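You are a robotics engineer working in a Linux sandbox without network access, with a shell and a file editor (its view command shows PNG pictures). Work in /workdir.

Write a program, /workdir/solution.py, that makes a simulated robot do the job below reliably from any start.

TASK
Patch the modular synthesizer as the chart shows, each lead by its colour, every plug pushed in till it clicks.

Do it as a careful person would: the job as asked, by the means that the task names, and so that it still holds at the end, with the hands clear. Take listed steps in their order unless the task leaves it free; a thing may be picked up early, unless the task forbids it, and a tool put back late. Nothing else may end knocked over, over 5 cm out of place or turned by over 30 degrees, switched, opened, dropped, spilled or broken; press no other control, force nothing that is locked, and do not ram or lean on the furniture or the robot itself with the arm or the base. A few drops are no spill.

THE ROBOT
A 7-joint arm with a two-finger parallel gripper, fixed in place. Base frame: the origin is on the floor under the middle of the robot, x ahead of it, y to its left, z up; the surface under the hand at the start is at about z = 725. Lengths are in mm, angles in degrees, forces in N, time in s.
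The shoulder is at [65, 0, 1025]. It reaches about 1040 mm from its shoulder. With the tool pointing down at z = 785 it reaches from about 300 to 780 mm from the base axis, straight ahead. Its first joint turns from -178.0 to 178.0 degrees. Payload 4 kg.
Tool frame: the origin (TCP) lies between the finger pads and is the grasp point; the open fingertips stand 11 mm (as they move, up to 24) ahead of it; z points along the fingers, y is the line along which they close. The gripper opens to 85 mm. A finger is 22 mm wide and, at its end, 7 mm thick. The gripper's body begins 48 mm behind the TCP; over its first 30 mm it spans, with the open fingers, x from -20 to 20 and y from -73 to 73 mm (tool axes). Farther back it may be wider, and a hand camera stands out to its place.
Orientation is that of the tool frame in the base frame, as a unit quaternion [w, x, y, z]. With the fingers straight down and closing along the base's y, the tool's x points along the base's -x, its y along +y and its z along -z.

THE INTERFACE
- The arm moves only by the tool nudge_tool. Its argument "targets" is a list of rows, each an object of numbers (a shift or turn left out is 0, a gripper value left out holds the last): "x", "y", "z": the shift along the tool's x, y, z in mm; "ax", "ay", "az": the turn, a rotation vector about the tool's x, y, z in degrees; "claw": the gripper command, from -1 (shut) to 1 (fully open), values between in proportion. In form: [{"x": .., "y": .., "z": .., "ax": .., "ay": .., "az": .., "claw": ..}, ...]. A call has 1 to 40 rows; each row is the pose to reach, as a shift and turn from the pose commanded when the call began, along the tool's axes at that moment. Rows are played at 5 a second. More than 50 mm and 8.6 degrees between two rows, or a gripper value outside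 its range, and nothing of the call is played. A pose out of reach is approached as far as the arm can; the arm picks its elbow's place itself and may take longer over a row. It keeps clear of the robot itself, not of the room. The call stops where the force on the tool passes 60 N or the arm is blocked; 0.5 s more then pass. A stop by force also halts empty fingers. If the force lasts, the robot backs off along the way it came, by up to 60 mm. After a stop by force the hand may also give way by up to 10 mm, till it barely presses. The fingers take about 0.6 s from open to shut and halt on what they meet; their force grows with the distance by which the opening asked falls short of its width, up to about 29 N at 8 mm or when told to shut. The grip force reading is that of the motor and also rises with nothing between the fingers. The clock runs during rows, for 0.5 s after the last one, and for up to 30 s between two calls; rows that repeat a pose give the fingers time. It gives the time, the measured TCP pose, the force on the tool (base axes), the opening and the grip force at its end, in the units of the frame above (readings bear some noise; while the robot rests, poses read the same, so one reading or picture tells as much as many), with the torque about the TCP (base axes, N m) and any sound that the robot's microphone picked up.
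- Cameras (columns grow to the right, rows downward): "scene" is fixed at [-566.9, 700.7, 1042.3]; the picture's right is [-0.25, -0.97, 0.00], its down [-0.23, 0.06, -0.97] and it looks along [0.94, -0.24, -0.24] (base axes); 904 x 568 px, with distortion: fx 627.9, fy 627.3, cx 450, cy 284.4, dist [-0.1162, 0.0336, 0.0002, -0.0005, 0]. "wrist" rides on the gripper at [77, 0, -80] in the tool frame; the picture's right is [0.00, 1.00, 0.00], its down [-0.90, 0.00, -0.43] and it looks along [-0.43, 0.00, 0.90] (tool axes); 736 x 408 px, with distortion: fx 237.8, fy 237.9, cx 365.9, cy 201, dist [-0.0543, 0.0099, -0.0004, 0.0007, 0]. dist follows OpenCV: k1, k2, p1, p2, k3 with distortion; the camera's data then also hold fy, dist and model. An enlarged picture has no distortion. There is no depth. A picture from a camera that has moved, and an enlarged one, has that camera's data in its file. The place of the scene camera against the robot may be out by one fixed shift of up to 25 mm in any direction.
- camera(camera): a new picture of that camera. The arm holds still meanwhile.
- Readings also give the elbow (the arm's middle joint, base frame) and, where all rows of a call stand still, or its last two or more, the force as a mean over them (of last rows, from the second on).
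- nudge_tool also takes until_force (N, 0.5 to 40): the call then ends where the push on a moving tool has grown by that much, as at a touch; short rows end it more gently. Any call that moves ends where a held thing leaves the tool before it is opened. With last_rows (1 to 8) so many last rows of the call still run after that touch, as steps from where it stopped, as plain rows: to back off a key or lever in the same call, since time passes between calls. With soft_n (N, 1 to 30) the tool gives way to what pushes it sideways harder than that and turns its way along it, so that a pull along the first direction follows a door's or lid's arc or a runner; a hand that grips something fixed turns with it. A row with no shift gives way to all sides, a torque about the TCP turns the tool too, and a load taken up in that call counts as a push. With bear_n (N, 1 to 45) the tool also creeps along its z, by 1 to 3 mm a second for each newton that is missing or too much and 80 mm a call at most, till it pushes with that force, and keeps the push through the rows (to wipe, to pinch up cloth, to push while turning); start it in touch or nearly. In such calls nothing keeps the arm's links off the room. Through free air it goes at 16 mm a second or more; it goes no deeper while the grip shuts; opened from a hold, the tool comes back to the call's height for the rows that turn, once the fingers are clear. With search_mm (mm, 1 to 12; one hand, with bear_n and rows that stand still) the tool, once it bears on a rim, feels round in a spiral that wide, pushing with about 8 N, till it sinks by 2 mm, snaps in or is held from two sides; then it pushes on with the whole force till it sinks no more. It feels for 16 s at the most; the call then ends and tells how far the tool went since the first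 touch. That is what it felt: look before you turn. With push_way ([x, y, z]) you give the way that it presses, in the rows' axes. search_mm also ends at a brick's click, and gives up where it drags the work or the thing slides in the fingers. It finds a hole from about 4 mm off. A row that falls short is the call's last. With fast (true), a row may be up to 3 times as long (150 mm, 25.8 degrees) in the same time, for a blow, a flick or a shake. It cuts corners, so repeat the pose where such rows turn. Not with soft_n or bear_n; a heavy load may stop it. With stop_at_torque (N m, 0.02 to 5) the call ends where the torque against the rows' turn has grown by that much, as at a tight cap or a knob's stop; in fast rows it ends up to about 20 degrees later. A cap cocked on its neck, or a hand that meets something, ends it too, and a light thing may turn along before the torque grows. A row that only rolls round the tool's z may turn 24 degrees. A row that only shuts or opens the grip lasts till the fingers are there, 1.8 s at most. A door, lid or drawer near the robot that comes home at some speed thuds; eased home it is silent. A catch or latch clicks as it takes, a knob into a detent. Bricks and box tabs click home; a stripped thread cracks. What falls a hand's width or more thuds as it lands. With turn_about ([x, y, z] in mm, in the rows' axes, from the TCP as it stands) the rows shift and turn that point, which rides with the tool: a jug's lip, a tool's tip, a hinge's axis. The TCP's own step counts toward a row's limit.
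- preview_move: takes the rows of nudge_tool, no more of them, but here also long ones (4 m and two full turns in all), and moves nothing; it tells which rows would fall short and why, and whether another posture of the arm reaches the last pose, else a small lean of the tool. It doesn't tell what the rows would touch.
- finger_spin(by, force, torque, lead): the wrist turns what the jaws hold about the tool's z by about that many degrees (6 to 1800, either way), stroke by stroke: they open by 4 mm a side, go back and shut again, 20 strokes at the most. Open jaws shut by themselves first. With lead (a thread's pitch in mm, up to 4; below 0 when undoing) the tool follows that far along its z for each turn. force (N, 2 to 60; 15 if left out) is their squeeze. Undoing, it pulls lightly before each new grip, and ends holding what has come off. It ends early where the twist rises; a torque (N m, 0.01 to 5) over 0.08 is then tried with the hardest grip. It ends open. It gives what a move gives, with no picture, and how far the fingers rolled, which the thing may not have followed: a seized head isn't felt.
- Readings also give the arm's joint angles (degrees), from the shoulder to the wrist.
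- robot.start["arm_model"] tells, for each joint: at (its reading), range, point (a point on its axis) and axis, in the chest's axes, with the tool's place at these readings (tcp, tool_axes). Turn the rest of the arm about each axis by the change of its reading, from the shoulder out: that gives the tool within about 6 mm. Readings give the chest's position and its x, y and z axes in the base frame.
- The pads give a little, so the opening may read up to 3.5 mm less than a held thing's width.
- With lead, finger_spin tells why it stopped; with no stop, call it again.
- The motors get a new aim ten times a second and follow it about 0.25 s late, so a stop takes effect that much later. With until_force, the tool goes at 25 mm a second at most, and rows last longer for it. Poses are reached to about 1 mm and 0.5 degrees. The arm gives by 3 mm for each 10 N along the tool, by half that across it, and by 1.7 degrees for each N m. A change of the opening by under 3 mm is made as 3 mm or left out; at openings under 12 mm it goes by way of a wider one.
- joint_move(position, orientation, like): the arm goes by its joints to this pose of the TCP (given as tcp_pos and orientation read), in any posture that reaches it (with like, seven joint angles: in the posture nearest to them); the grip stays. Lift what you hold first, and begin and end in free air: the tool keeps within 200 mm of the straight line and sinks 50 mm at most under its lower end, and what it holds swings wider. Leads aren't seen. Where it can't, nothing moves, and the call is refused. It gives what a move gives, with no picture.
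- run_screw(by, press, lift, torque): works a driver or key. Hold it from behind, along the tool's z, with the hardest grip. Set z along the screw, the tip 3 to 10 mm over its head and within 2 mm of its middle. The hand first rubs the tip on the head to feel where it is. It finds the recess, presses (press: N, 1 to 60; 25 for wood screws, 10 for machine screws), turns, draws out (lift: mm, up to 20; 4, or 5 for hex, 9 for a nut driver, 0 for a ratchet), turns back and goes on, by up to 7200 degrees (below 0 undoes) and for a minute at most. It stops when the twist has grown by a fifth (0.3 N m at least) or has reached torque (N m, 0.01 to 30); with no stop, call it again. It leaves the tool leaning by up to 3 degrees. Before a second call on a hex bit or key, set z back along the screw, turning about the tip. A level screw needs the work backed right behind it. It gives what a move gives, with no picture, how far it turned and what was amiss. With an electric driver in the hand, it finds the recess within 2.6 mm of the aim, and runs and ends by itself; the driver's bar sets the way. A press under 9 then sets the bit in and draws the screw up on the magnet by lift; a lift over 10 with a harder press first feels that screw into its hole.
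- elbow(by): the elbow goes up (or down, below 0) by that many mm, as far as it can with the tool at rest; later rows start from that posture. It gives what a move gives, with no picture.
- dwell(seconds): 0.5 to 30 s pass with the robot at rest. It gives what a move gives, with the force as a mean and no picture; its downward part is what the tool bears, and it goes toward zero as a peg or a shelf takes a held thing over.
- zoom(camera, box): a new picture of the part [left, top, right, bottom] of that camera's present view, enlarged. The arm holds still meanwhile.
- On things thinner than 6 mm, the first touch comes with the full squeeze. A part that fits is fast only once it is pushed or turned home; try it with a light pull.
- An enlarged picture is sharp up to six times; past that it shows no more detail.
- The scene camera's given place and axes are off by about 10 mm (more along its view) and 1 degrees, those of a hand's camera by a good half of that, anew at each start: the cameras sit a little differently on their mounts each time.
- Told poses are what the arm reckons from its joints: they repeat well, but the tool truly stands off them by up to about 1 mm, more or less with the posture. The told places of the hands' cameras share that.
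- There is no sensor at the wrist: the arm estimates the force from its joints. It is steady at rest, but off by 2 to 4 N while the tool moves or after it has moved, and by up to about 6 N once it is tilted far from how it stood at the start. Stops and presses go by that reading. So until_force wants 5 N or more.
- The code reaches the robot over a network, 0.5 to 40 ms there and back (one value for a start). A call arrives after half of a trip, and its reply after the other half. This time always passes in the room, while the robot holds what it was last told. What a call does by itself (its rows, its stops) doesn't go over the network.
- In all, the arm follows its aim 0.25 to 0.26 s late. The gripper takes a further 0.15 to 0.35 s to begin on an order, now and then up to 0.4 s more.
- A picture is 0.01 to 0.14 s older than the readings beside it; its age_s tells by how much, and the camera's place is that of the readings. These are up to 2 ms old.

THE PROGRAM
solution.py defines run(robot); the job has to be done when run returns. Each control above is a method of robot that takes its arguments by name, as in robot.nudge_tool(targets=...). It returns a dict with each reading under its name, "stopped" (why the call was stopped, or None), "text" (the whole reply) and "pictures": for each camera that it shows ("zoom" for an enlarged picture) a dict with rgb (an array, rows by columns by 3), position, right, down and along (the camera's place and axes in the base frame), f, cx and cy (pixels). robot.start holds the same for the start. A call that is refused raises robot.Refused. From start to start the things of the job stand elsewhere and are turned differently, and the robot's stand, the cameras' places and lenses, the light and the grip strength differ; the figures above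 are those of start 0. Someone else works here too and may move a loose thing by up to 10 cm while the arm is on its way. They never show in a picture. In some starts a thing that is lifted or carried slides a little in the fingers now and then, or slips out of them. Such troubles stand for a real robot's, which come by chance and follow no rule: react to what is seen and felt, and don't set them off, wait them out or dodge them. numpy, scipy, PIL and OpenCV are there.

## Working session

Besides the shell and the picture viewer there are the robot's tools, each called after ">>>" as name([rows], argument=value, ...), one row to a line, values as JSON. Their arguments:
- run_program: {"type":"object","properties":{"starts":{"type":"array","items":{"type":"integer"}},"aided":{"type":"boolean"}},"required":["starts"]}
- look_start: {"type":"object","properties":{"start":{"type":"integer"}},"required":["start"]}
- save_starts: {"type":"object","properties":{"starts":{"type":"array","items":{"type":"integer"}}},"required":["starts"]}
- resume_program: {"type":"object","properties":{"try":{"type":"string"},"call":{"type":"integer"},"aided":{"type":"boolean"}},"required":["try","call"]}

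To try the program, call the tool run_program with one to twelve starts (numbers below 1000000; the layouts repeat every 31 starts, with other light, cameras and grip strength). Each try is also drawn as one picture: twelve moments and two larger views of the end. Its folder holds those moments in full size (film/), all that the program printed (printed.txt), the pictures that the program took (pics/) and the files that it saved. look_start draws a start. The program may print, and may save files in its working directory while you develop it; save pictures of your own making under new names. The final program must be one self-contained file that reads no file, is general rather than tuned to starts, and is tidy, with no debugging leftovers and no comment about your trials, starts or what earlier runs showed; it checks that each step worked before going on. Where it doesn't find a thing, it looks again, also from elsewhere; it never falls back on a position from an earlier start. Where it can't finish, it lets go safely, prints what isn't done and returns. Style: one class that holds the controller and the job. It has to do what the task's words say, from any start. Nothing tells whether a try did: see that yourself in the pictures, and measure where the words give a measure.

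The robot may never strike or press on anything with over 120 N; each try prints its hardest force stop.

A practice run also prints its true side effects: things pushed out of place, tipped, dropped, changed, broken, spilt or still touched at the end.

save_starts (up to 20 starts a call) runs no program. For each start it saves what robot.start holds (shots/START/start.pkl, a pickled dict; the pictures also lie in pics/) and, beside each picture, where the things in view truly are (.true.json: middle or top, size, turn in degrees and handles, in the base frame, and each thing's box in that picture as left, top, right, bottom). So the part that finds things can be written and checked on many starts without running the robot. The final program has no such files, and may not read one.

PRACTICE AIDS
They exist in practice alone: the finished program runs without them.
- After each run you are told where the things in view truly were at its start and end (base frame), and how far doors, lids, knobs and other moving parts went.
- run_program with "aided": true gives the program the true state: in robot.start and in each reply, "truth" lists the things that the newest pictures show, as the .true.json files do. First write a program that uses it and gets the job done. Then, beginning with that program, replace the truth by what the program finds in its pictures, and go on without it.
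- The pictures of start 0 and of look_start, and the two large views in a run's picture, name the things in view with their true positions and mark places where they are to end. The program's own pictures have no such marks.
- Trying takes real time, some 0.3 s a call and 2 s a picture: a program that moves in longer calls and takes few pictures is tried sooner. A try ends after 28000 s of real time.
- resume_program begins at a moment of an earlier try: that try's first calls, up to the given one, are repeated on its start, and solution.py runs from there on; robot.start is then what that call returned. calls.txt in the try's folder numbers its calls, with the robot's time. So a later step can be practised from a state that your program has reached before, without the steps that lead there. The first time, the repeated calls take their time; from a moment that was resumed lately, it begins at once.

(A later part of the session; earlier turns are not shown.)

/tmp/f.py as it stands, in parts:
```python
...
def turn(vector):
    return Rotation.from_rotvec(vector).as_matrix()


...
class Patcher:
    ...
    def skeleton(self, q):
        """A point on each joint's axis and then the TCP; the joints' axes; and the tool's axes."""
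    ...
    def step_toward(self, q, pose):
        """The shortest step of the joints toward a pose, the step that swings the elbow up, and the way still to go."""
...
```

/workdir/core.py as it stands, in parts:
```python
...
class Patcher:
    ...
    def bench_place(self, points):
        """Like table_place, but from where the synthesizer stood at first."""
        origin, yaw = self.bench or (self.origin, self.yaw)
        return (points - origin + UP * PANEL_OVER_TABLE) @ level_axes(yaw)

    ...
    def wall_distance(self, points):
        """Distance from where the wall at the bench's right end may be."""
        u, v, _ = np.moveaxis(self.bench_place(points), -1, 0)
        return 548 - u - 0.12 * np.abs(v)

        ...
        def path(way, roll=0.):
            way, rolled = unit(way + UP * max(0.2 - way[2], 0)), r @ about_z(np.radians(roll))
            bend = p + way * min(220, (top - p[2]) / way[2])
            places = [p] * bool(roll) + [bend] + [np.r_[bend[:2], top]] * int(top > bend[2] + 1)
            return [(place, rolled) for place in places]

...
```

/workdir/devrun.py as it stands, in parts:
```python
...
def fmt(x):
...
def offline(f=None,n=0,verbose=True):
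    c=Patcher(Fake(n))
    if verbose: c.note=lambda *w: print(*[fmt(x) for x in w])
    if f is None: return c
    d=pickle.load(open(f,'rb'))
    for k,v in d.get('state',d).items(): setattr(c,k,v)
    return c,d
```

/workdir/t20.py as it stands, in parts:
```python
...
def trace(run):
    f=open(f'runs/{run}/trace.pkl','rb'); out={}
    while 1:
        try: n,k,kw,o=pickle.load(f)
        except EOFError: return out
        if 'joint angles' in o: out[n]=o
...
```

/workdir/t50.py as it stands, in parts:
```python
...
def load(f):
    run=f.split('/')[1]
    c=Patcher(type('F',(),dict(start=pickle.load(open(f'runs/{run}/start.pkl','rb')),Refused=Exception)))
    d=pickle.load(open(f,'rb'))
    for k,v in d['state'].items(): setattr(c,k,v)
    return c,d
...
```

```bash
cd /workdir; python mont.py v/a.jpg runs/027_start75/d/1114_survey_yellow.jpg runs/027_start75/d/1107_follow.jpg runs/027_start75/d/1122_hover_yellow.jpg runs/027_start75/d/1142_straddle_yellow.jpg 2>&1 | tail -2; cat mont.py; sed -n 1795,1858p core.py; grep -n "^6[89][0-9] \|^7[0-3][0-9] " runs/027_start70/log.txt | cut -c1-200
```

```text
                           ~~~^^^^^^^^^^^^^
ValueError: invalid literal for int() with base 10: 'runs/027_start75/d/1114_survey_yellow.jpg'
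import sys, pickle, cv2, numpy as np
def load(f):
    if f.endswith('.pkl'): return pickle.load(open(f,'rb'))['rgb'][:,:,::-1].copy()
    return cv2.imread(f)
out,cols,w=sys.argv[1],int(sys.argv[2]),int(sys.argv[3])
ims=[]
for f in sys.argv[4:]:
    im=load(f); h=int(w*410/736)
    s=min(w/im.shape[1],h/im.shape[0]); im=cv2.resize(im,None,fx=s,fy=s,interpolation=cv2.INTER_AREA if s<1 else cv2.INTER_CUBIC)
    c=np.zeros((h,w,3),np.uint8); c[:im.shape[0],:im.shape[1]]=im[:h,:w]
    cv2.putText(c,f.split('/')[-1][:-4],(5,15),0,.5,(0,255,255),1); ims.append(c)
while len(ims)%cols: ims.append(ims[0]*0)
cv2.imwrite(out,np.vstack([np.hstack(ims[i:i+cols]) for i in range(0,len(ims),cols)]))
        return grasp if self.pinches_cable(colour) else None

    def take_by_cable(self, plug):
        """Pinches the cable near a loose plug. Gives a hold for where the plug then is, or None."""
        colour, start, plans = plug['colour'], plug['middle'] - 23 * plug['way'], []
        traced = self.view_cable(colour, start, -plug['way'], 150, start - 40 * plug['way'], 240)
        for k in range(1, len(traced[0]) - 1, 2):
            for cost, grasp in self.pinches(colour, traced, k, -1):
                chord = grasp['r'].T @ (plug['middle'] - traced[0][k]) * [1, 0, 1]
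                grasp['held'] = grasp['r'].T @ (plug['middle'] - grasp['p']), unit(chord), 0.
                plans.append((cost + 4 * k, grasp))
        grasp = self.pinch(colour, plans)
        if grasp is None:
            return None
        self.slack = min(self.slack, TETHER - grasp['length'])
        return grasp['held'] if self.raise_grip() else None

    def haul(self, colour):
        """Fishes out a plug that can't be seen or taken, by its cable, and lays it on the open table."""
        middle = self.on_table([self.table_place(self.tether)[0], -70, 50])
        traced = self.view_cable(colour, self.tether, self.normal(), CABLE - 70, middle, 400)
        grasp = self.pinch(colour, [(cost + 4 * abs(k - 32), dict(grasp, held=None))
                                    for k in range(14, len(traced[0]) - 1, 2)
                                    if self.bench_place(traced[0][k])[1] > -172 or self.support(traced[0][k]) > 20
                                    for cost, grasp in self.pinches(colour, traced, k, 1)])
        for _, p, r, end in cheapest(self.swings(grasp), 40) if grasp else ():
            path = list(zip(p, r))
            if self.room(p, r, OPEN).min() > 3 and self.can_follow(self.joints(), self.aim, path) is not None:
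                self.note('HAUL', _, self.table_place(self.aim[0]), self.table_place(p[[2, -3, -1]]), self.table_place(end))
                self.travel(path, 25, 7)
                self.loose[colour], self.unlifted = [(1., end)], 0
                self.show('scene', None)
                break
        self.withdraw()

    def swings(self, grasp):
        """Yields the ways to lift a pinched cable, swing it round its plugged end and lower it.

        Each has a cost, the tool's places and axes, and where the loose plug will then lie.
        """
        (p0, r0), floor = self.aim, self.on_table([0, 0, 6])[2]
        leash, tail = min(0.82 * grasp['length'], self.slack), CABLE - grasp['length']
        out, along = (p0 - self.tether) * [1, 1, 0], unit(grasp['along'] * [1, 1, 0])
        spread, swung, high = np.array([(.2, 0, .4), (.6, 0, .75), (1, .1, 1), (1, .3, 1), (1, .5, 1), (1, .7, 1),
                                        (1, .85, .6), (1, 1, 0)]).T
        for angle, share, roll in product(np.radians([-150, -120, -90, -60, -35, 35, 60, 90, 120, 150]), (.55, .7, .85),
                                          np.radians([-60, 0, 60])):
            reach = norm(out) + spread * (share * leash - norm(out))
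            low = np.where(swung < 0.5, p0[2], floor + 70)
            p = self.tether + reach[:, None] * (about_z(angle * swung) @ unit(out))
            p[:, 2] = low + high * np.maximum(self.tether[2] + leash * np.sqrt(1 - share ** 2) - low, 0)
            rolls, end = about_z((0.6 * angle + roll) * swung), p0 + (tail + 40) * along
            for bight in p + 45 * rolls @ along:
                lag, behind = np.sqrt(max(tail ** 2 - (bight[2] - floor) ** 2, 0)), (end - bight) * [1, 1, 0]
                end = np.r_[(bight + unit(behind) * min(norm(behind), lag))[:2], floor]
            yield (3 * max(-135 - self.bench_place(end)[1], 0) + 2 * max(50 - self.clearance(end + 45 * UP), 0)
                   + 0.5 * max(abs(norm((end - self.tether)[:2]) - 165) - 25, 0) + 12 * abs(angle) + 8 * abs(roll)
                   + 60 * max(1 - self.clearance(p[-1]) / 70, 0)), p, rolls @ r0, end

    def lower(self):
        """Lowers the hand till what it holds rests on whatever is below."""
        p, r = self.aim[0] - np.arange(0, 300, 4.)[:, None] * UP, self.aim[1]
        free = np.cumprod(self.room(p, np.tile(r, (len(p), 1, 1)), OPEN) > 2).sum()
        self.move((p[max(free - 1, 0)], r), step=5, until_force=11)
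373:680 PROBE pressed (3 0) [-0.5 0.1 9.9] True True
374:680 INSERTED green (3 0) True [59 44 1 84 -4 62 -16] 969.10
375:685 ===== green ((1 1)) 978.20
376:687 went [34 14 0 109 1 64 6] [38 14 5 109 -0 64 8] 980.70
377:688 face 0.28
378:690 in sight green (0.53 0.44) ()
379:690 costs () ()
380:692 went [39 5 0 117 0 64 1] [42 5 3 118 0 64 2] 983.60
381:693 face 0.17
382:693 watch 0.17 0.34 [-0.40 -0.09 0.00] 0.00
383:693 in sight green () ()
384:693 costs () ()
385:695 went [32 6 0 119 -3 44 11] [36 6 5 119 -3 44 12] 986.70
386:696 face 0.48
387:697 in sight green (0.65) ((0.83 False [178.6 40.1 12.4] [0.08 0.87 -0.49]))
388:697 costs (121.14) (0.00)
389:699 went [22 43 0 78 -18 79 17] [25 43 5 78 -21 80 20] 990.40
390:700 confirm [0.80 0.83] [179.2 40.0 13.4] [0.09 0.88 -0.47]
391:708    move ended stopped in row 5: the arm was blocked (upper arm on something outside); the commanded pose 0.00 [0.7 -0.7 -2.2] [-29 58 -58 128 -67 -9 67]
392:708    to table 0 [230.3 40.9 28.3] [-0.57 0.82 0.00] False
393:709 elbow 66.47 [-29 58 -58 128 -67 -9 67] [-15 46 -36 128 75 -13 -79] [-23 50 -47 128 48 -4 -50] 7.00 0.58
394:711    move ended stopped in row 3: the arm was blocked (upper arm on something outside); the commanded pose 0.00 [1.8 -1.2 -0.1] [-26 56 -55 124 49 6 -51]
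395:711    to table 0 [80.4 -151.2 26.7] [1.00 0.08 0.00] False
396:712 elbow 74.96 [-26 56 -55 124 49 6 -51] [-3 42 -18 125 -84 26 76] [-16 47 -38 125 -70 12 65] 6.60 0.14
397:720 plan 152.14 45 [15 47 0 126 -100 38 90] None
398:722 hover [0.84 0.80 0.84] 0.47 [179.0 40.0 14.0] [0.09 0.87 -0.49] [-12 46 -31 123 -70 18 66]
399:724 at grasp [1.1 2.1 4.6] [-0.50 -1.00 -0.30]
400:725 straddling [0.79] [0.79] [-0.89 0.24 0.92] 3.17
401:726 shut 11.90 26.90
402:727    move ended stopped in row 1: the arm was blocked (upper arm on something outside); the commanded pose 0.00 [-0.20 -1.30 -1.00] [-20 63 -52 124 -77 -7 77]
403:727 HELD BACK False [192.4 31.6 35.9] 0 6 11.90 stopped in row 1: the arm was blocked (upper arm on somethin
404:729    move ended stopped in row 1: the arm was blocked (upper arm on something outside); the commanded pose 0.00 [2.1 -0.6 -1.8] [-20 63 -53 124 -76 -8 76]
405:729 HELD BACK True [190.1 31.9 37.8] 0 6 11.90 stopped in row 1: the arm was blocked (upper arm on somethin
```

```bash
cd /workdir; python mont.py v/a.jpg 2 736 runs/027_start75/d/1114_survey_yellow.jpg runs/027_start75/d/1107_follow.jpg runs/027_start75/d/1122_hover_yellow.jpg runs/027_start75/d/1142_straddle_yellow.jpg; grep -c "arm was blocked" runs/02[0-7]_*/log.txt | grep -v ":0"; grep -h "arm was blocked" runs/02[0-7]_*/log.txt | grep "move ended"| cut -c1-200;  grep -c "passed its limit" runs/02[0-7]_*/log.txt | grep -v ":0"; grep -n "def wall_distance" -A10 core.py;  grep -n "def way_to_table" -A52 core.py
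```

```text
runs/022_start45/log.txt:12
runs/022_start49/log.txt:2
runs/022_start53/log.txt:1
runs/027_start70/log.txt:6
83    move ended stopped in row 15: the arm was blocked (arm near the robot's body); the commanded pose is  0.00 [-1.0 -2.2 1.0] [102 34 12 104 46 66 22]
85    move ended stopped in row 4: the arm was blocked (arm near the robot's body); the commanded pose is n 0.00 [-0.60 -1.50 -1.10] [101 34 11 104 46 66 22]
139    move ended stopped in row 1: the arm was blocked (arm near the robot's body); the commanded pose is n 0.00 [0.0 -2.2 0.3] [90 27 -34 117 61 80 16]
141    move ended stopped in row 3: the arm was blocked (arm near the robot's body); the commanded pose is n 0.00 [0.6 -1.7 -0.5] [90 27 -34 117 62 80 16]
554    move ended stopped in row 17: the arm was blocked (arm near the robot's body); the commanded pose is  0.00 [1.50 -1.10 -0.50] [94 27 -15 123 56 68 5]
556    move ended stopped in row 4: the arm was blocked (arm near the robot's body); the commanded pose is n 0.00 [-0.7 -2.2 -0.3] [93 27 -17 122 55 70 5]
234    move ended stopped in row 20: the arm was blocked (arm near the robot's body); the commanded pose is  0.00 [-0.50 1.40 -1.00] [97 31 -21 110 51 80 7]
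20    move ended stopped in row 15: the arm was blocked (arm near the robot's body); the commanded pose is  0.00 [-0.40 -0.20 -0.70] [100 14 34 119 14 37 -111]
708    move ended stopped in row 5: the arm was blocked (upper arm on something outside); the commanded pose 0.00 [0.7 -0.7 -2.2] [-29 58 -58 128 -67 -9 67]
711    move ended stopped in row 3: the arm was blocked (upper arm on something outside); the commanded pose 0.00 [1.8 -1.2 -0.1] [-26 56 -55 124 49 6 -51]
727    move ended stopped in row 1: the arm was blocked (upper arm on something outside); the commanded pose 0.00 [-0.20 -1.30 -1.00] [-20 63 -52 124 -77 -7 77]
729    move ended stopped in row 1: the arm was blocked (upper arm on something outside); the commanded pose 0.00 [2.1 -0.6 -1.8] [-20 63 -53 124 -76 -8 76]
runs/027_start75/log.txt:1
549:    def wall_distance(self, points):
550-        """Distance from where the wall at the bench's right end may be."""
551-        u, v, _ = np.moveaxis(self.bench_place(points), -1, 0)
552-        return 548 - u - 0.12 * np.abs(v)
553-
554-    def clearance(self, points):
555-        """Distance from all that is hard: the supports, the knobs, the chart, and the ends of the bench."""
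556-        u, _, w = np.moveaxis(self.bench_place(points), -1, 0)
557-        across, along, over = np.moveaxis((points - self.origin) @ panel_axes(self.yaw), -1, 0)
558-        column = np.clip(np.round(across / 50 + 2.5), 0, 5) * 50 - 125
559-        knobs = box_distance(np.stack([np.hypot(across - column, along - KNOBS[0, 1]) - 10, over - 15], -1))
1595:    def way_to_table(self, colour, held, start, near, onward=False):
1596-        """A path to just over a place where the held plug can be laid down, and the pose that lays it there.
1597-
1598-        With onward, places from which the fingers can go straight on to plug it in come first.
1599-        """
1600-        first = None
1601-        for p, r, q in self.resting_places(colour, held, start, near):
1602-            path = self.route(start, near, (p + 35 * UP - 25 * r @ held[1], r), q, HOLDING)
1603-            q = self.can_follow(near, start, path and path + [(p, r)])
1604-            if q is None:
1605-                continue
1606-            plug, first = self.as_laid(colour, held, (p, r)), first or (path, (p, r))
1607-            if not onward or any(self.regrips(plug, self.direct_plans(plug, q, r[:, 1])[:6:2], (p, r), q)):
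1608-                self.note('   to table', 0, self.table_place(p), r @ held[1] @ level_axes(self.yaw), onward)
1609-                return path, (p, r)
1610-        self.note('   no onward place', first is not None)
1611-        return first
1612-
1613-    # ---- Taking a plug
1614-
1615-    def holds(self):
1616-        """Whether the fingers are shut on a plug's barrel."""
1617-        return 9 < self.reading['opening'] < 13.5
1618-
1619-    def go_over(self, colour, plans):
1620-        """Goes to the hovering pose of the cheapest plan that the arm can carry out; gives its grasp, or None."""
1621-        for _, grasp, seating in cheapest(plans):
1622-            there = self.route(self.aim, self.joints(), (grasp['hover'], grasp['r']), grasp['q'], OPEN)
1623-            q = self.can_follow(self.joints(), self.aim, there and there + [(grasp['p'], grasp['r'])])
1624-            if q is not None and self.goes_on(colour, grasp, seating, q) and self.travel(there):
1625-                self.among_cables = True
1626-                self.raise_elbow()
1627-                self.note('plan', _, grasp['angle'], grasp['q'], seating and (seating['jack'], -seating['r'][:, 2] @ panel_axes(self.yaw)))
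1628-                if self.in_reach([(grasp['p'], grasp['r'])]):
1629-                    return grasp
1630-        return None
1631-
1632-    def nearest_grasp(self, plug, angle):
1633-        """The grasp of the plug, at about this angle, that is most like the way the hand stands; or None."""
1634-        def swing(grasp):
1635-            return np.degrees(norm(rotvec(self.aim[1].T @ grasp['r'])))
1636-
1637-        angles = [a for a in {*STEEPNESS, *FROM_ABOVE} if abs(a - angle) <= 15]
1638-        return min((g for g in self.grasps(plug, angles, self.joints()) if swing(g) < 35), default=None,
1639-                   key=lambda g: g['cost'] + swing(g) + abs(g['angle'] - angle))
1640-
1641-    def descend(self, grasp):
1642-        """Brings the open fingers down to a grasp, feeling for what is in the way; tells whether they got there."""
1643-        back, self.aim = unit(grasp['hover'] - grasp['p']), self.pose()
1644-        near = grasp['p'] + back * np.clip((self.aim[0] - grasp['p']) @ back, 20, 38)
1645-        arrived = (self.glide((near, grasp['r']), step=18)
1646-                   and self.move((grasp['p'], grasp['r']), step=5, settle=1, until_force=12))
1647-        self.note('at grasp', (self.pose()[0] - grasp['p']) @ level_axes(self.yaw), self.force())
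```

View /workdir/v/a.jpg

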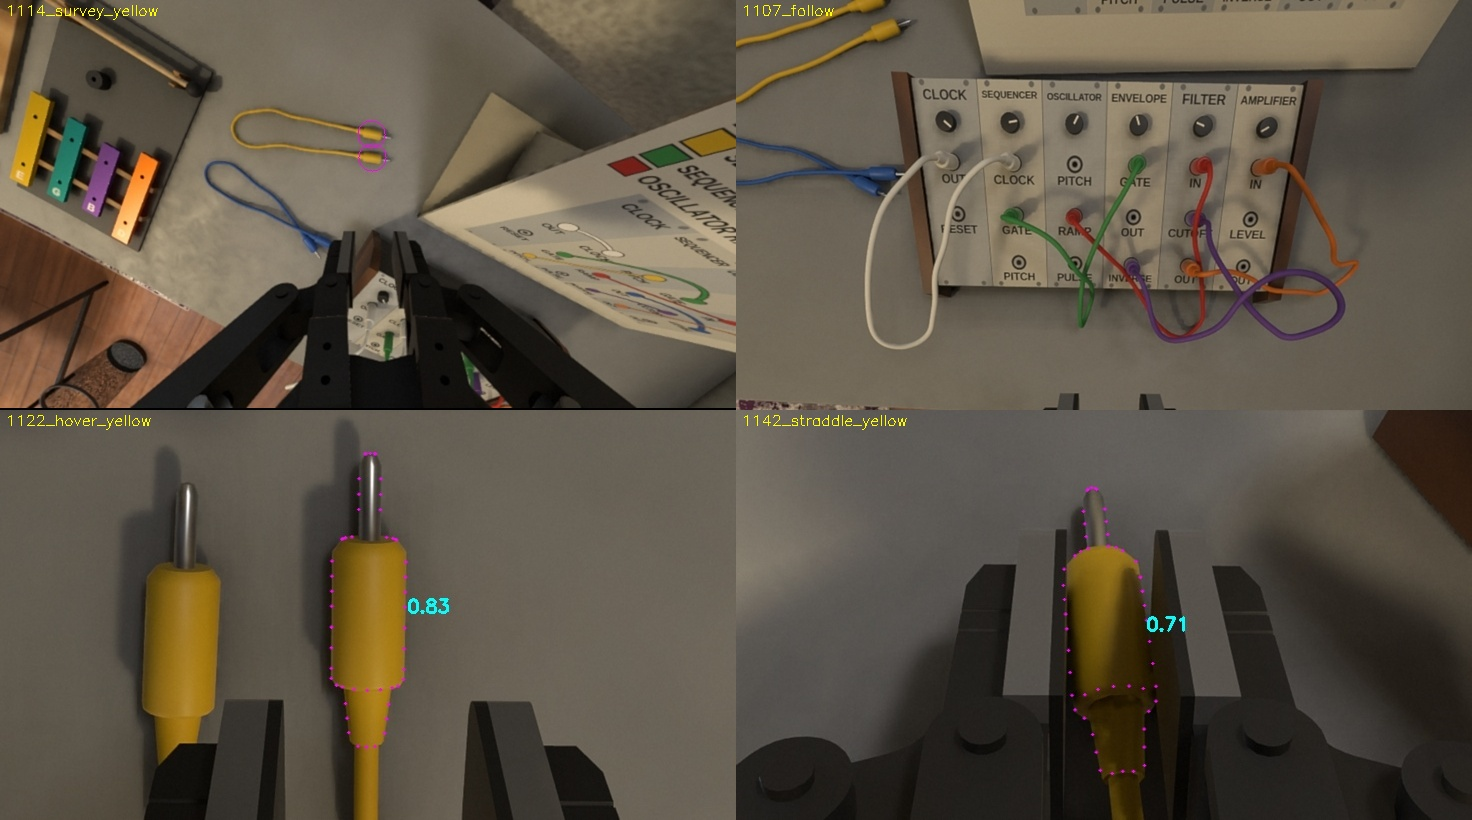

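View /workdir/runs/027_start70/film.png

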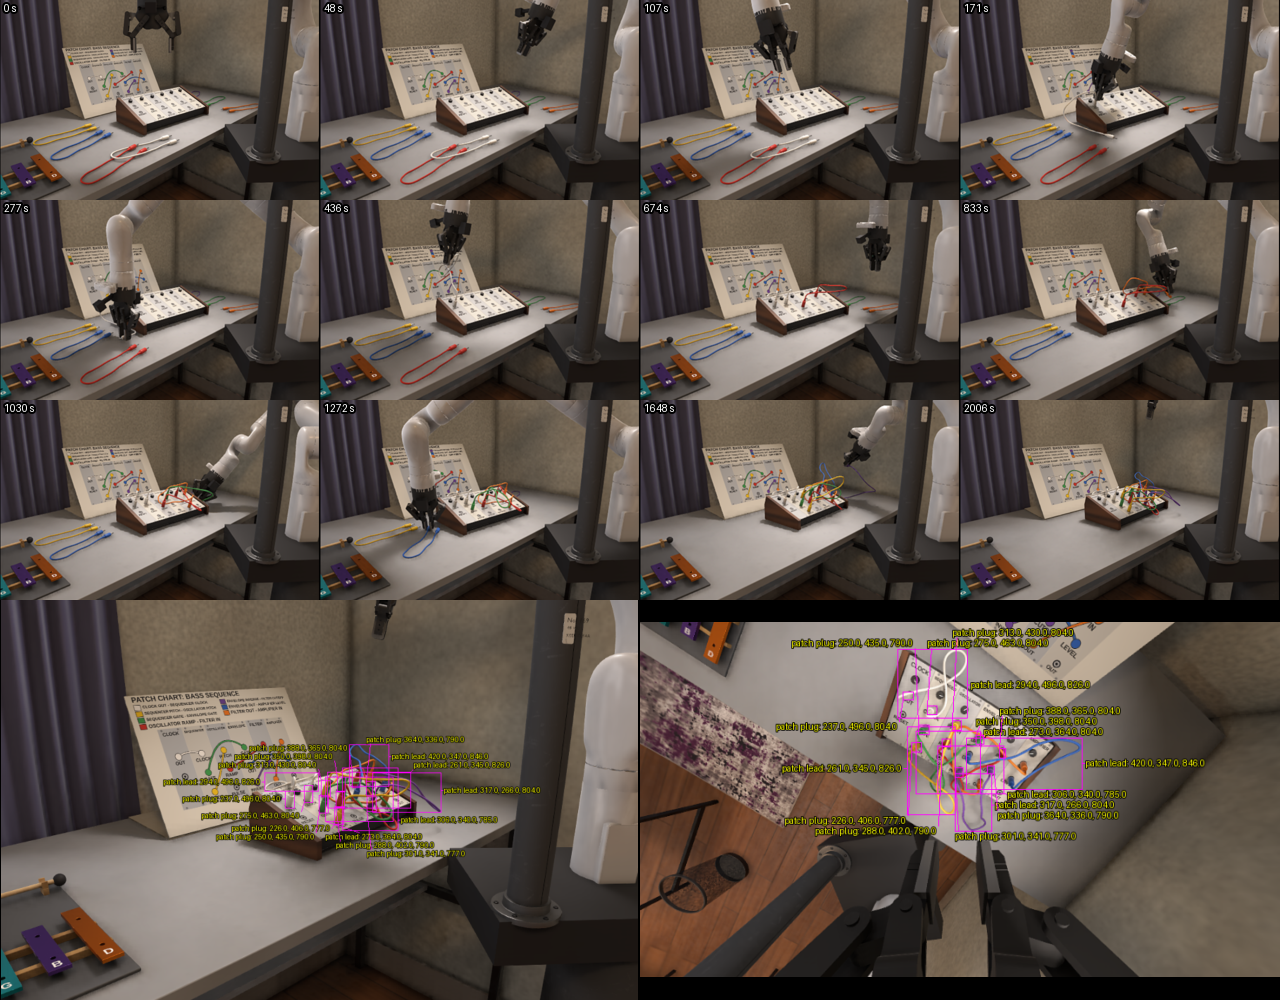

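```bash
cd /workdir; grep -n "def bench_place" -A8 core.py; grep -n "self.bench\b" core.py; sed -n 554,570p core.py; python - <<'P'
import pickle,numpy as np,glob
from devrun import *
c,d=offline('/workdir/runs/027_start70/d/state685.pkl',70%31)
st=pickle.load(open('/workdir/runs/027_start70/start.pkl','rb'))
print(c.origin,np.degrees(c.yaw),c.bench)
f=open('/workdir/runs/027_start70/trace.pkl','rb')
while True:
    try: n,k,kw,o=pickle.load(f)
    except EOFError: break
    if 698<=n<=735 and o.get('elbow'):
        e=np.array(o['elbow']); print(n,k,len(kw.get('targets',[])),fmt(np.array(o['joint angles'])),fmt(e),fmt(c.bench_place(e)),'%.0f'%c.wall_distance(e),str(o['stopped'])[:50])
P
grep -n "FOLLOW\|SHIFTED" runs/027_start70/log.txt | head
```

```text
524:    def bench_place(self, points):
525-        """Like table_place, but from where the synthesizer stood at first."""
526-        origin, yaw = self.bench or (self.origin, self.yaw)
527-        return (points - origin + UP * PANEL_OVER_TABLE) @ level_axes(yaw)
528-
529-    def normal(self):
530-        return panel_axes(self.yaw)[:, 2]
531-
532-    def support(self, points):
213:        self.origin = self.yaw = self.face = self.bench = None
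526:        origin, yaw = self.bench or (self.origin, self.yaw)
847:                    self.bench = self.bench or (self.origin, self.yaw)
    def clearance(self, points):
        """Distance from all that is hard: the supports, the knobs, the chart, and the ends of the bench."""
        u, _, w = np.moveaxis(self.bench_place(points), -1, 0)
        across, along, over = np.moveaxis((points - self.origin) @ panel_axes(self.yaw), -1, 0)
        column = np.clip(np.round(across / 50 + 2.5), 0, 5) * 50 - 125
        knobs = box_distance(np.stack([np.hypot(across - column, along - KNOBS[0, 1]) - 10, over - 15], -1))
        return np.minimum.reduce([self.support(points), knobs, self.chart_distance(points), self.wall_distance(points),
                                  np.maximum(u + 430, w - 70)])

    def room(self, p, r, opening):
        """For each pose, how clear of hard things the hand is; parts far from the fingertips want a margin."""
        points = hand_points(opening)
        margin = np.clip(0.05 * (norm(points - [0, 0, 24]) - 30), 0, 12)
        room = (self.clearance(p[:, None] + points @ np.swapaxes(r, 1, 2)) - margin).min(1)
        if self.plugged:
            plugs = self.on_panel([JACKS[j] + [0, 0, h] for j in self.plugged for h in (10, 20, 28)])
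            room = np.minimum(room, self.gaps(p, r, opening, plugs).min(1) - 7)
[257.00983072 410.3954999  780.98378755] 40.53035227057717 (array([257.00983072, 410.3954999 , 780.98378755]), np.float64(0.7073880941147312))
699 nudge_tool 7 [25 43 5 78 -21 80 20] [323.9 116.0 1331.2] [267.2 -140.5 606.2] 264 None
702 nudge_tool 7 [42 31 14 85 -8 72 -8] [225.9 141.0 1385.0] [184.5 -198.7 660.0] 340 None
704 nudge_tool 9 [42 12 11 121 -14 24 -11] [129.0 55.0 1435.9] [186.9 -328.2 710.9] 322 None
706 nudge_tool 5 [-12 21 -28 123 -56 33 39] [202.0 -37.1 1419.0] [304.4 -332.6 694.0] 204 None
708 nudge_tool 5 [-29 58 -58 128 -67 -9 67] [365.0 -178.0 1254.1] [517.4 -300.3 529.1] -5 stopped in row 5: the arm was blocked (upper arm o
709 elbow 0 [-23 50 -47 128 48 -4 -50] [354.0 -131.0 1296.2] [474.5 -278.1 571.2] 40 None
711 nudge_tool 3 [-26 56 -55 124 49 6 -51] [368.0 -158.9 1264.1] [504.8 -285.6 539.1] 9 stopped in row 3: the arm was blocked (upper arm o
712 elbow 0 [-16 47 -38 125 -70 12 65] [351.9 -90.9 1314.1] [442.7 -253.6 589.1] 75 None
714 nudge_tool 3 [7 39 -10 116 -53 33 40] [323.9 28.0 1351.0] [334.1 -197.7 626.0] 190 None
716 nudge_tool 5 [13 46 -1 99 -38 56 23] [358.0 63.9 1314.7] [329.0 -148.4 589.7] 201 None
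718 nudge_tool 5 [-2 44 -16 118 -60 32 52] [348.0 -16.9 1331.0] [383.9 -208.5 606.0] 139 None
720 nudge_tool 2 [-12 46 -31 123 -70 18 66] [353.0 -71.1 1318.9] [428.3 -239.9 593.9] 91 None
723 nudge_tool 3 [-10 48 -31 123 -72 16 66] [363.0 -62.0 1311.0] [427.9 -226.4 586.0] 93 None
724 nudge_tool 9 [-20 63 -54 124 -76 -9 76] [407.1 -138.0 1218.8] [514.4 -242.3 493.8] 5 None
726 nudge_tool 1 [-20 63 -53 124 -76 -8 76] [407.9 -137.0 1218.1] [514.1 -241.0 493.1] 5 None
727 nudge_tool 6 [-20 63 -52 124 -77 -7 77] [408.0 -135.1 1220.0] [512.7 -239.7 495.0] 7 stopped in row 1: the arm was blocked (upper arm o
728 nudge_tool 2 [-20 63 -53 124 -76 -8 76] [407.9 -135.8 1218.8] [513.2 -240.3 493.8] 6 None
729 nudge_tool 6 [-20 63 -53 124 -76 -8 76] [407.0 -135.9 1218.9] [512.7 -241.0 493.9] 6 stopped in row 1: the arm was blocked (upper arm o
730 nudge_tool 2 [-20 63 -52 124 -77 -7 76] [408.0 -135.1 1218.9] [512.7 -239.7 493.9] 7 None
733 nudge_tool 1 [-19 62 -50 123 -78 -5 77] [408.0 -129.9 1223.1] [508.8 -236.3 498.1] 11 None
734 nudge_tool 4 [-12 50 -35 125 -76 12 70] [370.0 -75.2 1300.0] [442.5 -229.7 575.0] 78 None
407:746 FOLLOW 0.76 0.15 [-0.35 0.14 0.00] 0.00
610:1110 SHIFTED
646:1190 FOLLOW 0.64 0.15 [-0.08 -0.17 0.00] 0.00
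712:1325 FOLLOW 0.62 0.15 [-0.11 -0.39 0.00] 0.00
747:1395 FOLLOW 0.63 0.15 [-0.26 0.18 0.00] 0.00
```

```bash
cd /workdir; cat > t64.py <<'P'
import pickle,numpy as np,glob,sys
from devrun import *
def legs(run):
    f=open(f'/workdir/runs/{run}/trace.pkl','rb'); prev=None
    while True:
        try: n,k,kw,o=pickle.load(f)
        except Exception: break
        if not o.get('elbow'): continue
        if prev is not None and k=='nudge_tool': yield n,prev,kw,o
        prev=o
def pose(o):
    w,x,y,z=o['orientation']; return np.array(o['tcp_pos']),Rotation.from_quat([x,y,z,w]).as_matrix()
def model(c,q,rows):
    out=[]
    for ps in rows:
        for _ in range(5):
            step,_,error=c.step_toward(q,ps)
            if error<3: break
            q=q+step
        out.append(q)
    return np.array(out)
def rows_of(prev,kw):
    p,r=pose(prev)
    return [(p+r@[t.get(a,0) for a in 'xyz'],r@turn(np.radians([t.get(a,0) for a in('ax','ay','az')]))) for t in kw['targets']]
if __name__=='__main__':
    c,d=offline('/workdir/runs/027_start70/d/state685.pkl',70%31)
    for n,prev,kw,o in legs('027_start70'):
        if n in(704,706,708,711,718,720,723,724):
            Q=model(c,np.array(prev['joint angles']),rows_of(prev,kw))
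            print(n,'real',fmt(np.array(o['joint angles'])),'%.0f'%c.wall_distance(np.array(o['elbow'])))
            for q in Q: print('     ',fmt(q),'%.0f'%c.wall_distance(c.skeleton(q)[0][3]))
P
python t64.py
```

```text
704 real [42 12 11 121 -14 24 -11] 322
      [46 29 16 88 -6 68 -14] 358
      [51 28 18 91 -2 64 -20] 372
      [55 25 20 97 1 57 -25] 379
      [60 23 23 102 5 49 -32] 385
      [60 19 23 109 5 41 -32] 374
      [59 15 23 115 5 32 -32] 363
      [52 14 18 118 -4 28 -23] 345
      [43 12 12 120 -15 24 -10] 328
      [43 12 12 120 -15 24 -10] 328
706 real [-12 21 -28 123 -56 33 39] 204
      [31 12 3 123 -28 22 5] 310
      [18 13 -5 123 -45 26 23] 288
      [8 15 -9 124 -55 32 35] 267
      [2 18 -10 124 -62 39 44] 244
      [2 18 -10 124 -62 39 44] 244
708 real [-29 58 -58 128 -67 -9 67] -5
      [-14 26 -31 126 -63 27 48] 179
      [-16 33 -35 128 -71 20 60] 140
      [-21 42 -43 129 -84 10 77] 84
      [-13 45 -32 130 -107 16 102] 96
      [-13 45 -32 130 -107 16 102] 96
711 real [-26 56 -55 124 49 6 -51] 9
      [-29 56 -58 125 50 8 -52] 1
      [-32 63 -65 121 49 19 -49] -30
      [-32 63 -65 121 49 19 -49] -30
718 real [-2 44 -16 118 -60 32 52] 139
      [10 46 -3 103 -42 53 28] 189
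      [7 45 -6 107 -47 48 34] 179
      [4 44 -9 111 -52 43 41] 167
      [-0 43 -14 118 -60 33 52] 153
      [-0 43 -14 118 -60 33 52] 153
720 real [-12 46 -31 123 -70 18 66] 91
      [-9 44 -26 124 -74 21 69] 113
      [-9 44 -26 124 -74 21 69] 113
723 real [-10 48 -31 123 -72 16 66] 93
      [-12 46 -31 124 -71 17 66] 98
      [-11 47 -31 123 -72 16 66] 98
      [-11 47 -31 123 -72 16 66] 98
724 real [-20 63 -54 124 -76 -9 76] 5
      [-11 48 -32 124 -73 15 67] 94
      [-11 49 -34 124 -75 13 69] 89
      [-12 50 -35 124 -76 11 71] 82
      [-13 51 -37 124 -78 9 73] 74
      [-14 53 -40 124 -81 7 76] 65
      [-16 55 -43 125 -84 3 80] 51
      [-19 58 -49 125 -87 -3 85] 27
      [-21 62 -54 125 -78 -9 76] 7
      [-21 62 -54 125 -78 -9 76] 7
```

```bash
cd /workdir; cat > t65.py <<'P'
from t64 import *
import os
tot=0
for run in sorted(os.listdir('runs')):
    if run[:3] not in('023','024','027') or not os.path.exists(f'runs/{run}/trace.pkl'): continue
    S=sorted(glob.glob(f'runs/{run}/d/state*.pkl'),key=lambda s:int(s.split('state')[1][:-4]))
    if not S: continue
    c,d=offline(S[0],int(run.split('start')[1])%31)
    A=np.array([(n,c.wall_distance(np.array(o['elbow'])),o['joint angles'][5],c.wall_distance(np.array(prev['elbow']))) for n,prev,kw,o in legs(run)])
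    viol=A[A[:,1]<80+6*np.maximum(30-np.abs(A[:,2]),0)]
    print(run,len(A),'min wall %.0f'%A[:,1].min(),'n<80:',(A[:,1]<80).sum(),'q6<25:',(np.abs(A[:,2])<25).sum(),'viol',len(viol),[tuple(int(x) for x in v[:3]) for v in viol[:6]])
P
python t65.py; grep -n "def descend" -A12 core.py; grep -n "def take\b" -A48 core.py; grep -n "def skim" -A25 core.py
```

```text
023_start26 336 min wall 119 n<80: 0 q6<25: 24 viol 1 [(551, 222, -5)]
023_start27 336 min wall 195 n<80: 0 q6<25: 33 viol 0 []
023_start28 441 min wall 93 n<80: 0 q6<25: 25 viol 0 []
023_start29 407 min wall 81 n<80: 0 q6<25: 46 viol 9 [(127, 184, 12), (129, 180, 12), (130, 148, 6), (131, 132, 2), (132, 131, 1), (133, 126, 0)]
023_start30 294 min wall 135 n<80: 0 q6<25: 50 viol 0 []
023_start4 374 min wall 93 n<80: 0 q6<25: 59 viol 0 []
023_start45 366 min wall 90 n<80: 0 q6<25: 37 viol 0 []
023_start46 383 min wall 175 n<80: 0 q6<25: 49 viol 0 []
023_start5 375 min wall 78 n<80: 2 q6<25: 33 viol 2 [(294, 78, 39), (296, 78, 39)]
023_start50 291 min wall 172 n<80: 0 q6<25: 6 viol 0 []
023_start51 399 min wall 196 n<80: 0 q6<25: 25 viol 0 []
023_start56 314 min wall 102 n<80: 0 q6<25: 18 viol 0 []
024_start57 683 min wall 87 n<80: 0 q6<25: 56 viol 2 [(436, 86, 26), (438, 86, 26)]
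024_start58 545 min wall 82 n<80: 0 q6<25: 40 viol 2 [(641, 171, 12), (642, 172, 12)]
024_start59 477 min wall 95 n<80: 0 q6<25: 32 viol 0 []
024_start60 1371 min wall 85 n<80: 0 q6<25: 84 viol 2 [(700, 136, -2), (1991, 112, 14)]
024_start61 711 min wall 80 n<80: 1 q6<25: 37 viol 4 [(474, 193, 6), (476, 194, 6), (477, 191, 7), (972, 79, 106)]
024_start62 506 min wall 89 n<80: 0 q6<25: 37 viol 1 [(91, 142, -6)]
024_start63 588 min wall 110 n<80: 0 q6<25: 65 viol 9 [(279, 181, 11), (281, 176, 11), (282, 159, 8), (283, 159, 8), (284, 158, 7), (285, 153, 6)]
024_start64 541 min wall 80 n<80: 2 q6<25: 35 viol 8 [(872, 80, 2), (874, 80, 2), (875, 88, 4), (879, 108, 8), (881, 137, 14), (970, 79, 19)]
024_start65 631 min wall 159 n<80: 0 q6<25: 39 viol 0 []
024_start66 546 min wall 80 n<80: 0 q6<25: 66 viol 8 [(117, 148, -2), (119, 116, -9), (120, 119, -10), (121, 115, -10), (122, 114, -10), (123, 116, -10)]
024_start67 586 min wall 97 n<80: 0 q6<25: 35 viol 1 [(599, 160, -12)]
024_start68 487 min wall 98 n<80: 0 q6<25: 48 viol 6 [(241, 108, 15), (244, 105, 16), (245, 106, 16), (246, 105, 18), (704, 243, -1), (856, 219, -4)]
027_start70 734 min wall -5 n<80: 10 q6<25: 61 viol 14 [(343, 215, -5), (708, -5, -8), (711, 8, 6), (720, 90, 18), (723, 92, 15), (724, 4, -9)]
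027_start72 661 min wall 81 n<80: 0 q6<25: 55 viol 1 [(23, 182, 11)]
027_start75 1037 min wall 58 n<80: 3 q6<25: 81 viol 4 [(833, 58, -87), (834, 58, -87), (835, 68, -83), (857, 173, -2)]
027_start76 661 min wall 126 n<80: 0 q6<25: 47 viol 8 [(370, 125, 19), (373, 134, 17), (374, 132, 17), (375, 129, 19), (513, 201, 1), (515, 202, 1)]
027_start78 614 min wall 93 n<80: 0 q6<25: 56 viol 1 [(540, 154, 5)]
027_start79 718 min wall 111 n<80: 0 q6<25: 97 viol 1 [(821, 193, 3)]
1641:    def descend(self, grasp):
1642-        """Brings the open fingers down to a grasp, feeling for what is in the way; tells whether they got there."""
1643-        back, self.aim = unit(grasp['hover'] - grasp['p']), self.pose()
1644-        near = grasp['p'] + back * np.clip((self.aim[0] - grasp['p']) @ back, 20, 38)
1645-        arrived = (self.glide((near, grasp['r']), step=18)
1646-                   and self.move((grasp['p'], grasp['r']), step=5, settle=1, until_force=12))
1647-        self.note('at grasp', (self.pose()[0] - grasp['p']) @ level_axes(self.yaw), self.force())
1648-        return arrived or norm(self.pose()[0] - grasp['p']) < 3.5
1649-
1650-    def skim(self, grasp):
1651-        """Goes to a grasp near by, the fingers astride the lead and just clear of what it lies on."""
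1652-        p, r = (np.array(part) for part in zip(*self.rows(self.aim, [(grasp['p'], grasp['r'])], 12, 6)))
1653-        p[:, 2] += np.clip(2 - self.room(p, r, OPEN), 0, 12)
1729:    def take(self, plug):
1730-        """Takes a loose plug by its barrel or, if there is no way to, by its cable. Gives the hold, or None."""
1731-        colour = plug['colour']
1732-        for _ in range(3):
1733-            plans = self.direct_plans(plug, self.joints()) + self.indirect_plans(plug, self.joints())
1734-            grasp = self.go_over(colour, [plan for plan in plans if plan[0] + 50 * self.covered(plug) < 240])
1735-            if grasp is None:
1736-                break
1737-            self.tried.append((plug['middle'], grasp['r']))
1738-            if not self.look_again(plug):
1739-                return None
1740-            grasp = self.nearest_grasp(plug, grasp['angle'])
1741-            if grasp:
1742-                return self.lift(plug, grasp['angle']) if self.straddle(plug, grasp) else None
1743-        return self.take_by_cable(plug)
1744-
1745-    def view_cable(self, colour, start, way, length, middle, half_width):
1746-        """Traces the cable that leaves start along way in pictures of middle.
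1747-
1748-        Gives its points, how clearly each of them shows, and the pictures.
1749-        """
1750-        views = []
1751-
1752-        def unlike_before(towards, r):
1753-            return (sum(3 * np.maximum(30 - between(towards, view['eye'] - middle), 0) for view in views)
1754-                    + 40 * np.maximum(-r[..., 0] @ way, 0))
1755-
1756-        for _ in range(3):
1757-            if self.look_at(middle, 270, unlike_before, above=20.):
1758-                views.append(self.close_up(middle, half_width))
1759-        points, clear = self.trace_cable(views, colour, start, way, length) if len(views) > 1 else ([], [])
1760-        self.note('CABLE', clear, len(points) and self.table_place(points[::3]))
1761-        [self.show('cable_%d' % i, v, dots=points) for i, v in enumerate(views)]  #dev
1762-        return points, clear, views
1763-
1764-    def pinches(self, colour, traced, k, towards):
1765-        """(cost, grasp) for pinching a traced cable at its point k, deep between the pads.
1766-
1767-        towards is 1 if its loose end lies on along the trace, and -1 if it lies at the trace's start.
1768-        """
1769-        points, clear, views = traced
1770-        if clear[k - 1:k + 2].mean() < 0.25 or clear[:k + 1].mean() < 0.2:
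1771-            return []
1772-        along = towards * unit(points[k + 1] - points[k - 1])
1773-        piece = dict(middle=points[k] + 3 * along, way=along)
1774-        beside = sheet(points[k], along, unit(np.cross(along, UP)), np.arange(-11., 12), np.arange(-16., 17))
1775-        crowded = min(self.clutter(view, beside, set(self.patch) - {colour}).mean() for view in views)
1776-        plans = []
1777-        for grasp in self.grasps(piece, (65, 90, 115, -90), self.joints())[:3]:
1650:    def skim(self, grasp):
1651-        """Goes to a grasp near by, the fingers astride the lead and just clear of what it lies on."""
1652-        p, r = (np.array(part) for part in zip(*self.rows(self.aim, [(grasp['p'], grasp['r'])], 12, 6)))
1653-        p[:, 2] += np.clip(2 - self.room(p, r, OPEN), 0, 12)
1654-        path = list(zip(p, r)) + [(grasp['p'], grasp['r'])]
1655-        if self.room(p, r, OPEN).min() > -1 and self.in_reach(path):
1656-            self.move(*path, settle=1, until_force=16)
1657-        self.note('skimmed', grasp['angle'], (self.pose()[0] - grasp['p']) @ level_axes(self.yaw), self.force())
1658-        return self.off((grasp['p'], grasp['r'])) < 9
1659-
1660-    def straddle(self, plug, grasp):
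1661-        """Brings the open fingers astride a plug: straight down or, if something lies beside it, along its lead."""
1662-        for along in (0, -30, 30):
1663-            offset = along * unit(plug['way'] * [1, 1, 0])
1664-            aside = dict(grasp, p=grasp['p'] + offset, hover=grasp['hover'] + offset)
1665-            if along and (self.room(aside['p'][None], grasp['r'][None], OPEN)[0] < -1.2
1666-                          or not self.in_reach([(aside['p'], grasp['r'])])):
1667-                continue
1668-            if self.descend(aside):
1669-                return not along or self.skim(grasp)
1670-            self.shift(22 * unit(grasp['hover'] - grasp['p']))
1671-        return False
1672-
1673-    def pinches_cable(self, colour):
1674-        """Whether the shut fingers hold a cable, and not that of another lead."""
1675-        if not 1 < self.reading['opening'] < 13.5:
```

```bash
cd /workdir; awk '$1>=1473 && $1<=1545' runs/027_start75/log.txt | cut -c1-170 | grep -v "face\|went\|watch"; ls runs/027_start75/d | awk -F_ '$1>1473 && $1<1660' | grep jpg | grep -v "examine\|survey\|inspect" | tr '\n' ' '; grep -n "def lift" -A40 core.py; grep -n "in_reach(" core.py
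```

```text
1473 ===== blue ((3 1) (5 1)) 2141.70
1477 in sight blue (0.60) ((0.81 False [-262.9 17.1 5.0] [-0.49 -0.87 0.05]))
1477 costs (170.00) (0.00)
1480 confirm [0.82 0.81] [-263.3 16.7 6.2] [-0.49 -0.87 0.03]
1480    to table 0 [-315.8 -46.1 28.0] [-0.73 -0.68 -0.00] False
1484 plan 136.45 75 [38 61 0 64 -17 63 124] None
1486 hover [0.75 0.82 0.81] 0.73 [-263.2 17.1 5.7] [-0.49 -0.87 0.00] [29 59 -18 61 0 68 113]
1488 at grasp [0.57 0.09 -0.22] [0.4 0.7 1.8]
1489 straddling [0.73] [0.73] [0.15 -0.20 -0.77] 4.84
1490 shut 11.50 30.80
1492 held 0.60 tip [25.2 0.4 27.6] angle 78.06 0.24 was [25.5 0.0 28.5] 74.84
1492    to table 0 [-316.7 -47.2 28.8] [-0.73 -0.68 -0.00] True
1496 down 1.60 -0.40 11.50
1496 laid True [-319.2 -50.2 6.6] [0.10 -0.10 1.20]
1497 REGRIP (None [-319.5 -50.4 6.0] [-0.73 -0.68 0.00])
1500 skimmed 35 [-0.11 -0.43 -0.24] [0.5 0.5 2.2]
1501 straddling [0.11] [0.12] [3.9 -0.5 4.0] 3.84
1502 shut 0.00 24.70
1505 SOUGHT None
1507 elbow 31.98 [10 74 -38 67 -17 64 116] [19 69 -17 67 -39 70 129] [18 69 -19 67 -36 69 128] 1.60 0.67
1511 ===== blue ((3 1) (5 1)) 2208.40
1516 in sight blue (0.64 0.60) ((0.78 True [-254.8 19.6 5.9] [-0.40 -0.92 0.00]))
1516 costs (170.00) (0.00)
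1516    to table 0 [-323.1 -104.9 28.0] [-0.53 -0.85 -0.00] False
1518 plan 166.05 105 [54 53 0 82 22 43 89] None
1520 hover [0.72 0.78] 0.70 [-254.5 19.7 5.8] [-0.40 -0.92 0.00] [58 48 6 82 14 47 96]
1522 at grasp [-0.03 0.03 0.02] [-0.20 0.10 0.80]
1523 straddling [0.74] [0.74] [-0.23 0.02 -0.28] 0.53
1524 shut 12.00 30.80
1526 held 0.55 tip [25.0 0.1 15.2] angle 104.90 0.29 was [24.9 0.0 15.3] 104.62
1526    to table 0 [-323.1 -104.9 28.1] [-0.53 -0.85 0.00] True
1530 down 2.54 -0.09 12.00
1530 laid True [-318.7 -99.3 6.9] [3.4 -1.6 2.6]
1531 REGRIP (None [-320.0 -100.1 6.0] [-0.53 -0.85 0.00])
1534 skimmed 30 [0.47 -0.48 -0.19] [1.9 -0.2 0.4]
1535 straddling [0.11] [0.12] [1.0 -0.4 -5.3] 3.95
1536 shut 0.00 25.10
1539 SOUGHT None
1544 ===== blue ((3 1) (5 1)) 2267.40
1480_confirm_blue.jpg 1486_hover_blue.jpg 1489_straddle_blue.jpg 1492_held_blue.jpg 1501_straddle_blue.jpg 1511_scene.jpg 1520_hover_blue.jpg 1523_straddle_blue.jpg 1526_held_blue.jpg 1535_straddle_blue.jpg 1544_scene.jpg 1557_hover_blue.jpg 1560_straddle_blue.jpg 1563_held_blue.jpg 1574_straddle_blue.jpg 1584_scene.jpg 1591_follow.jpg 1623_confirm_blue.jpg 1629_hover_blue.jpg 1632_straddle_blue.jpg 1635_held_blue.jpg 1646_straddle_blue.jpg 1656_scene.jpg 1708:    def lift(self, plug, angle):
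1709-        """Shuts the fingers that stand astride a plug, at about this angle, and lifts it. Gives the hold, or None."""
1710-        for tries in (1, 2, 3):
1711-            if self.has_moved(plug):
1712-                self.follow(plug, angle)
1713-            p, r = self.pose()
1714-            opening = self.fingers(0)
1715-            self.note('shut', opening, self.reading['finger_force'])
1716-            held = r.T @ (plug['middle'] - p) * [1, 0, 1], unit(r.T @ plug['way'] * [1, 0, 1]), 0.
1717-            if self.holds():
1718-                return self.look_at_held(plug['colour'], held)[0] if self.raise_grip() else None
1719-            if opening > HOLDING:
1720-                self.tried += [(plug['middle'], r)] * 2
1721-                return None
1722-            if self.table_place(plug['middle'])[2] > 20 and self.pinches_cable(plug['colour']):
1723-                return held if self.raise_grip() else None
1724-            plug = tries < 3 and self.seek_behind(plug)
1725-            if not (plug and self.follow(plug, angle)):
1726-                break
1727-        return None
1728-
1729-    def take(self, plug):
1730-        """Takes a loose plug by its barrel or, if there is no way to, by its cable. Gives the hold, or None."""
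1731-        colour = plug['colour']
1732-        for _ in range(3):
1733-            plans = self.direct_plans(plug, self.joints()) + self.indirect_plans(plug, self.joints())
1734-            grasp = self.go_over(colour, [plan for plan in plans if plan[0] + 50 * self.covered(plug) < 240])
1735-            if grasp is None:
1736-                break
1737-            self.tried.append((plug['middle'], grasp['r']))
1738-            if not self.look_again(plug):
1739-                return None
1740-            grasp = self.nearest_grasp(plug, grasp['angle'])
1741-            if grasp:
1742-                return self.lift(plug, grasp['angle']) if self.straddle(plug, grasp) else None
1743-        return self.take_by_cable(plug)
1744-
1745-    def view_cable(self, colour, start, way, length, middle, half_width):
1746-        """Traces the cable that leaves start along way in pictures of middle.
1747-
1748-        Gives its points, how clearly each of them shows, and the pictures.
404:    def in_reach(self, poses):
472:            if not (self.in_reach(leg) and self.glide(*leg)):
1628:                if self.in_reach([(grasp['p'], grasp['r'])]):
1655:        if self.room(p, r, OPEN).min() > -1 and self.in_reach(path):
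1666:                          or not self.in_reach([(aside['p'], grasp['r'])])):
1897:            if self.in_reach([(grasp['p'], grasp['r'])]):
2077:                if self.in_reach([seat]):
```

```bash
cd /workdir; D=runs/027_start75/d; python mont.py v/a.jpg 3 520 $D/1492_held_blue.jpg $D/1501_straddle_blue.jpg $D/1511_scene.jpg $D/1526_held_blue.jpg $D/1535_straddle_blue.jpg $D/1544_scene.jpg $D/1574_straddle_blue.jpg $D/1584_scene.jpg $D/1646_straddle_blue.jpg; grep -n "def resting_places" -A42 core.py; for r in runs/024_* runs/027_*; do ./sum.sh ${r#runs/}; done | grep -o "RG sk[0-9]*\(\*[0-9]\)\? sh[0-9]*" | sed 's/.* sh/sh/' | sort | uniq -c
```

```text
1539:    def resting_places(self, colour, held, start, near):
1540-        """Tool poses and postures that lay a held plug on the table where it is easy to take again, the best first."""
1541-        middle, way = start[0] + start[1] @ held[0], start[1] @ held[1]
1542-        u, v, heading = (a.ravel() for a in np.meshgrid(np.arange(-320, 321, 32.), np.arange(-150, 120, 25.),
1543-                                                        np.arange(24) * np.pi / 12))
1544-        middles = self.on_table(np.column_stack([u, v, 0 * u + 7]))
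1545-        ways = np.column_stack([np.cos(heading), np.sin(heading), 0 * u])
1546-        backward = np.maximum(np.sum((middle - middles) * ways, 1), 0)
1547-        cost = 0.15 * norm(middles - middle) + 0.2 * between(ways, way) + 0.15 * backward
1548-        for before, _ in self.tried:
1549-            cost += 0.5 * np.maximum(50 - norm(middles - before), 0)
1550-        others = [place for c in self.loose if c != colour and self.missing(c) for _, place in self.loose[c][:2]]
1551-        for other in others + self.uneven:
1552-            cost += 3 * np.maximum(55 - norm(middles - other), 0)
1553-        if self.tether is None:
1554-            trailing = self.bench_place(middles - 180 * ways)[:, 1]
1555-            cost += 1.5 * (np.maximum(-110 - self.bench_place(middles)[:, 1], 0) + np.maximum(-160 - trailing, 0))
1556-        else:
1557-            apart = norm((middles - self.tether)[:, :2])
1558-            cost += (np.maximum(norm(middles - 60 * ways - self.tether) - 200, 0) + np.maximum(apart - 205, 0)
1559-                     + 0.6 * np.maximum(np.abs(apart - 155) - 28, 0)
1560-                     + 3 * np.maximum(norm(middles - norm(held[0]) * ways - self.tether) - self.slack, 0))
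1561-        body = middles[:, None] + np.array([-45, -30, -15, 0, 15, 30])[:, None] * ways[:, None]
1562-        cost[(self.clearance(body + 20 * UP).min(1) < 24) | (self.bench_place(middles)[:, 1] < -156)] = np.inf
1563-        cost += np.maximum(-160 - self.bench_place(body)[..., 1].min(1), 0)
1564-        cost += 2.5 * len(self.plugged) * (np.abs(u) < 190)
1565-        best = np.argsort(cost)[:900]
1566-        middles, ways, cost = middles[best], ways[best], cost[best]
1567-        beside = (middles[:, None, None] + np.arange(-20, 21, 4)[:, None] * ways[:, None, None]
1568-                  + np.arange(-20, 21, 4)[:, None, None] * np.cross(ways, UP)[:, None, None])
1569-        cost += 200 * self.clutter(self.overview, beside - 4 * UP, self.patch).mean((1, 2))
1570-        for swung in (-0.3, 0.3):
1571-            p, r = self.holding(self.in_hand(33), middles, frame(ways @ about_z(swung), UP))
1572-            q, cramped = self.postures(p, r)
1573-            cost += (0.4 * np.where(q[..., 5] * near[5] > 0, cramped, cramped + 150).min(1)
1574-                     + 10 * np.maximum(0.5 - self.room(p, r, OPEN), 0))
1575-        p, r = self.holding(held, middles, frame(ways, np.sign(held[1][0]) * UP))
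1576-        p[:, 2] += np.clip(1 - self.room(p, r, OPEN), 0, 12)
1577-        q, reach = self.posture(p, r, near)
1578-        cost += reach + self.brushing(p, r, OPEN) + np.where(self.room(p, r, OPEN) > 0, 0, np.inf)
1579-        return [(p[k], r[k], q[k]) for k in np.argsort(cost)[np.r_[:32:4, 32:300:30]] if np.isfinite(cost[k])]
1580-
1581-    def as_laid(self, colour, held, pose):
     12 sh0
      3 sh10
      5 sh11
    220 sh12
      2 sh2
      6 sh3
      2 sh4
      5 sh6
      6 sh7
```

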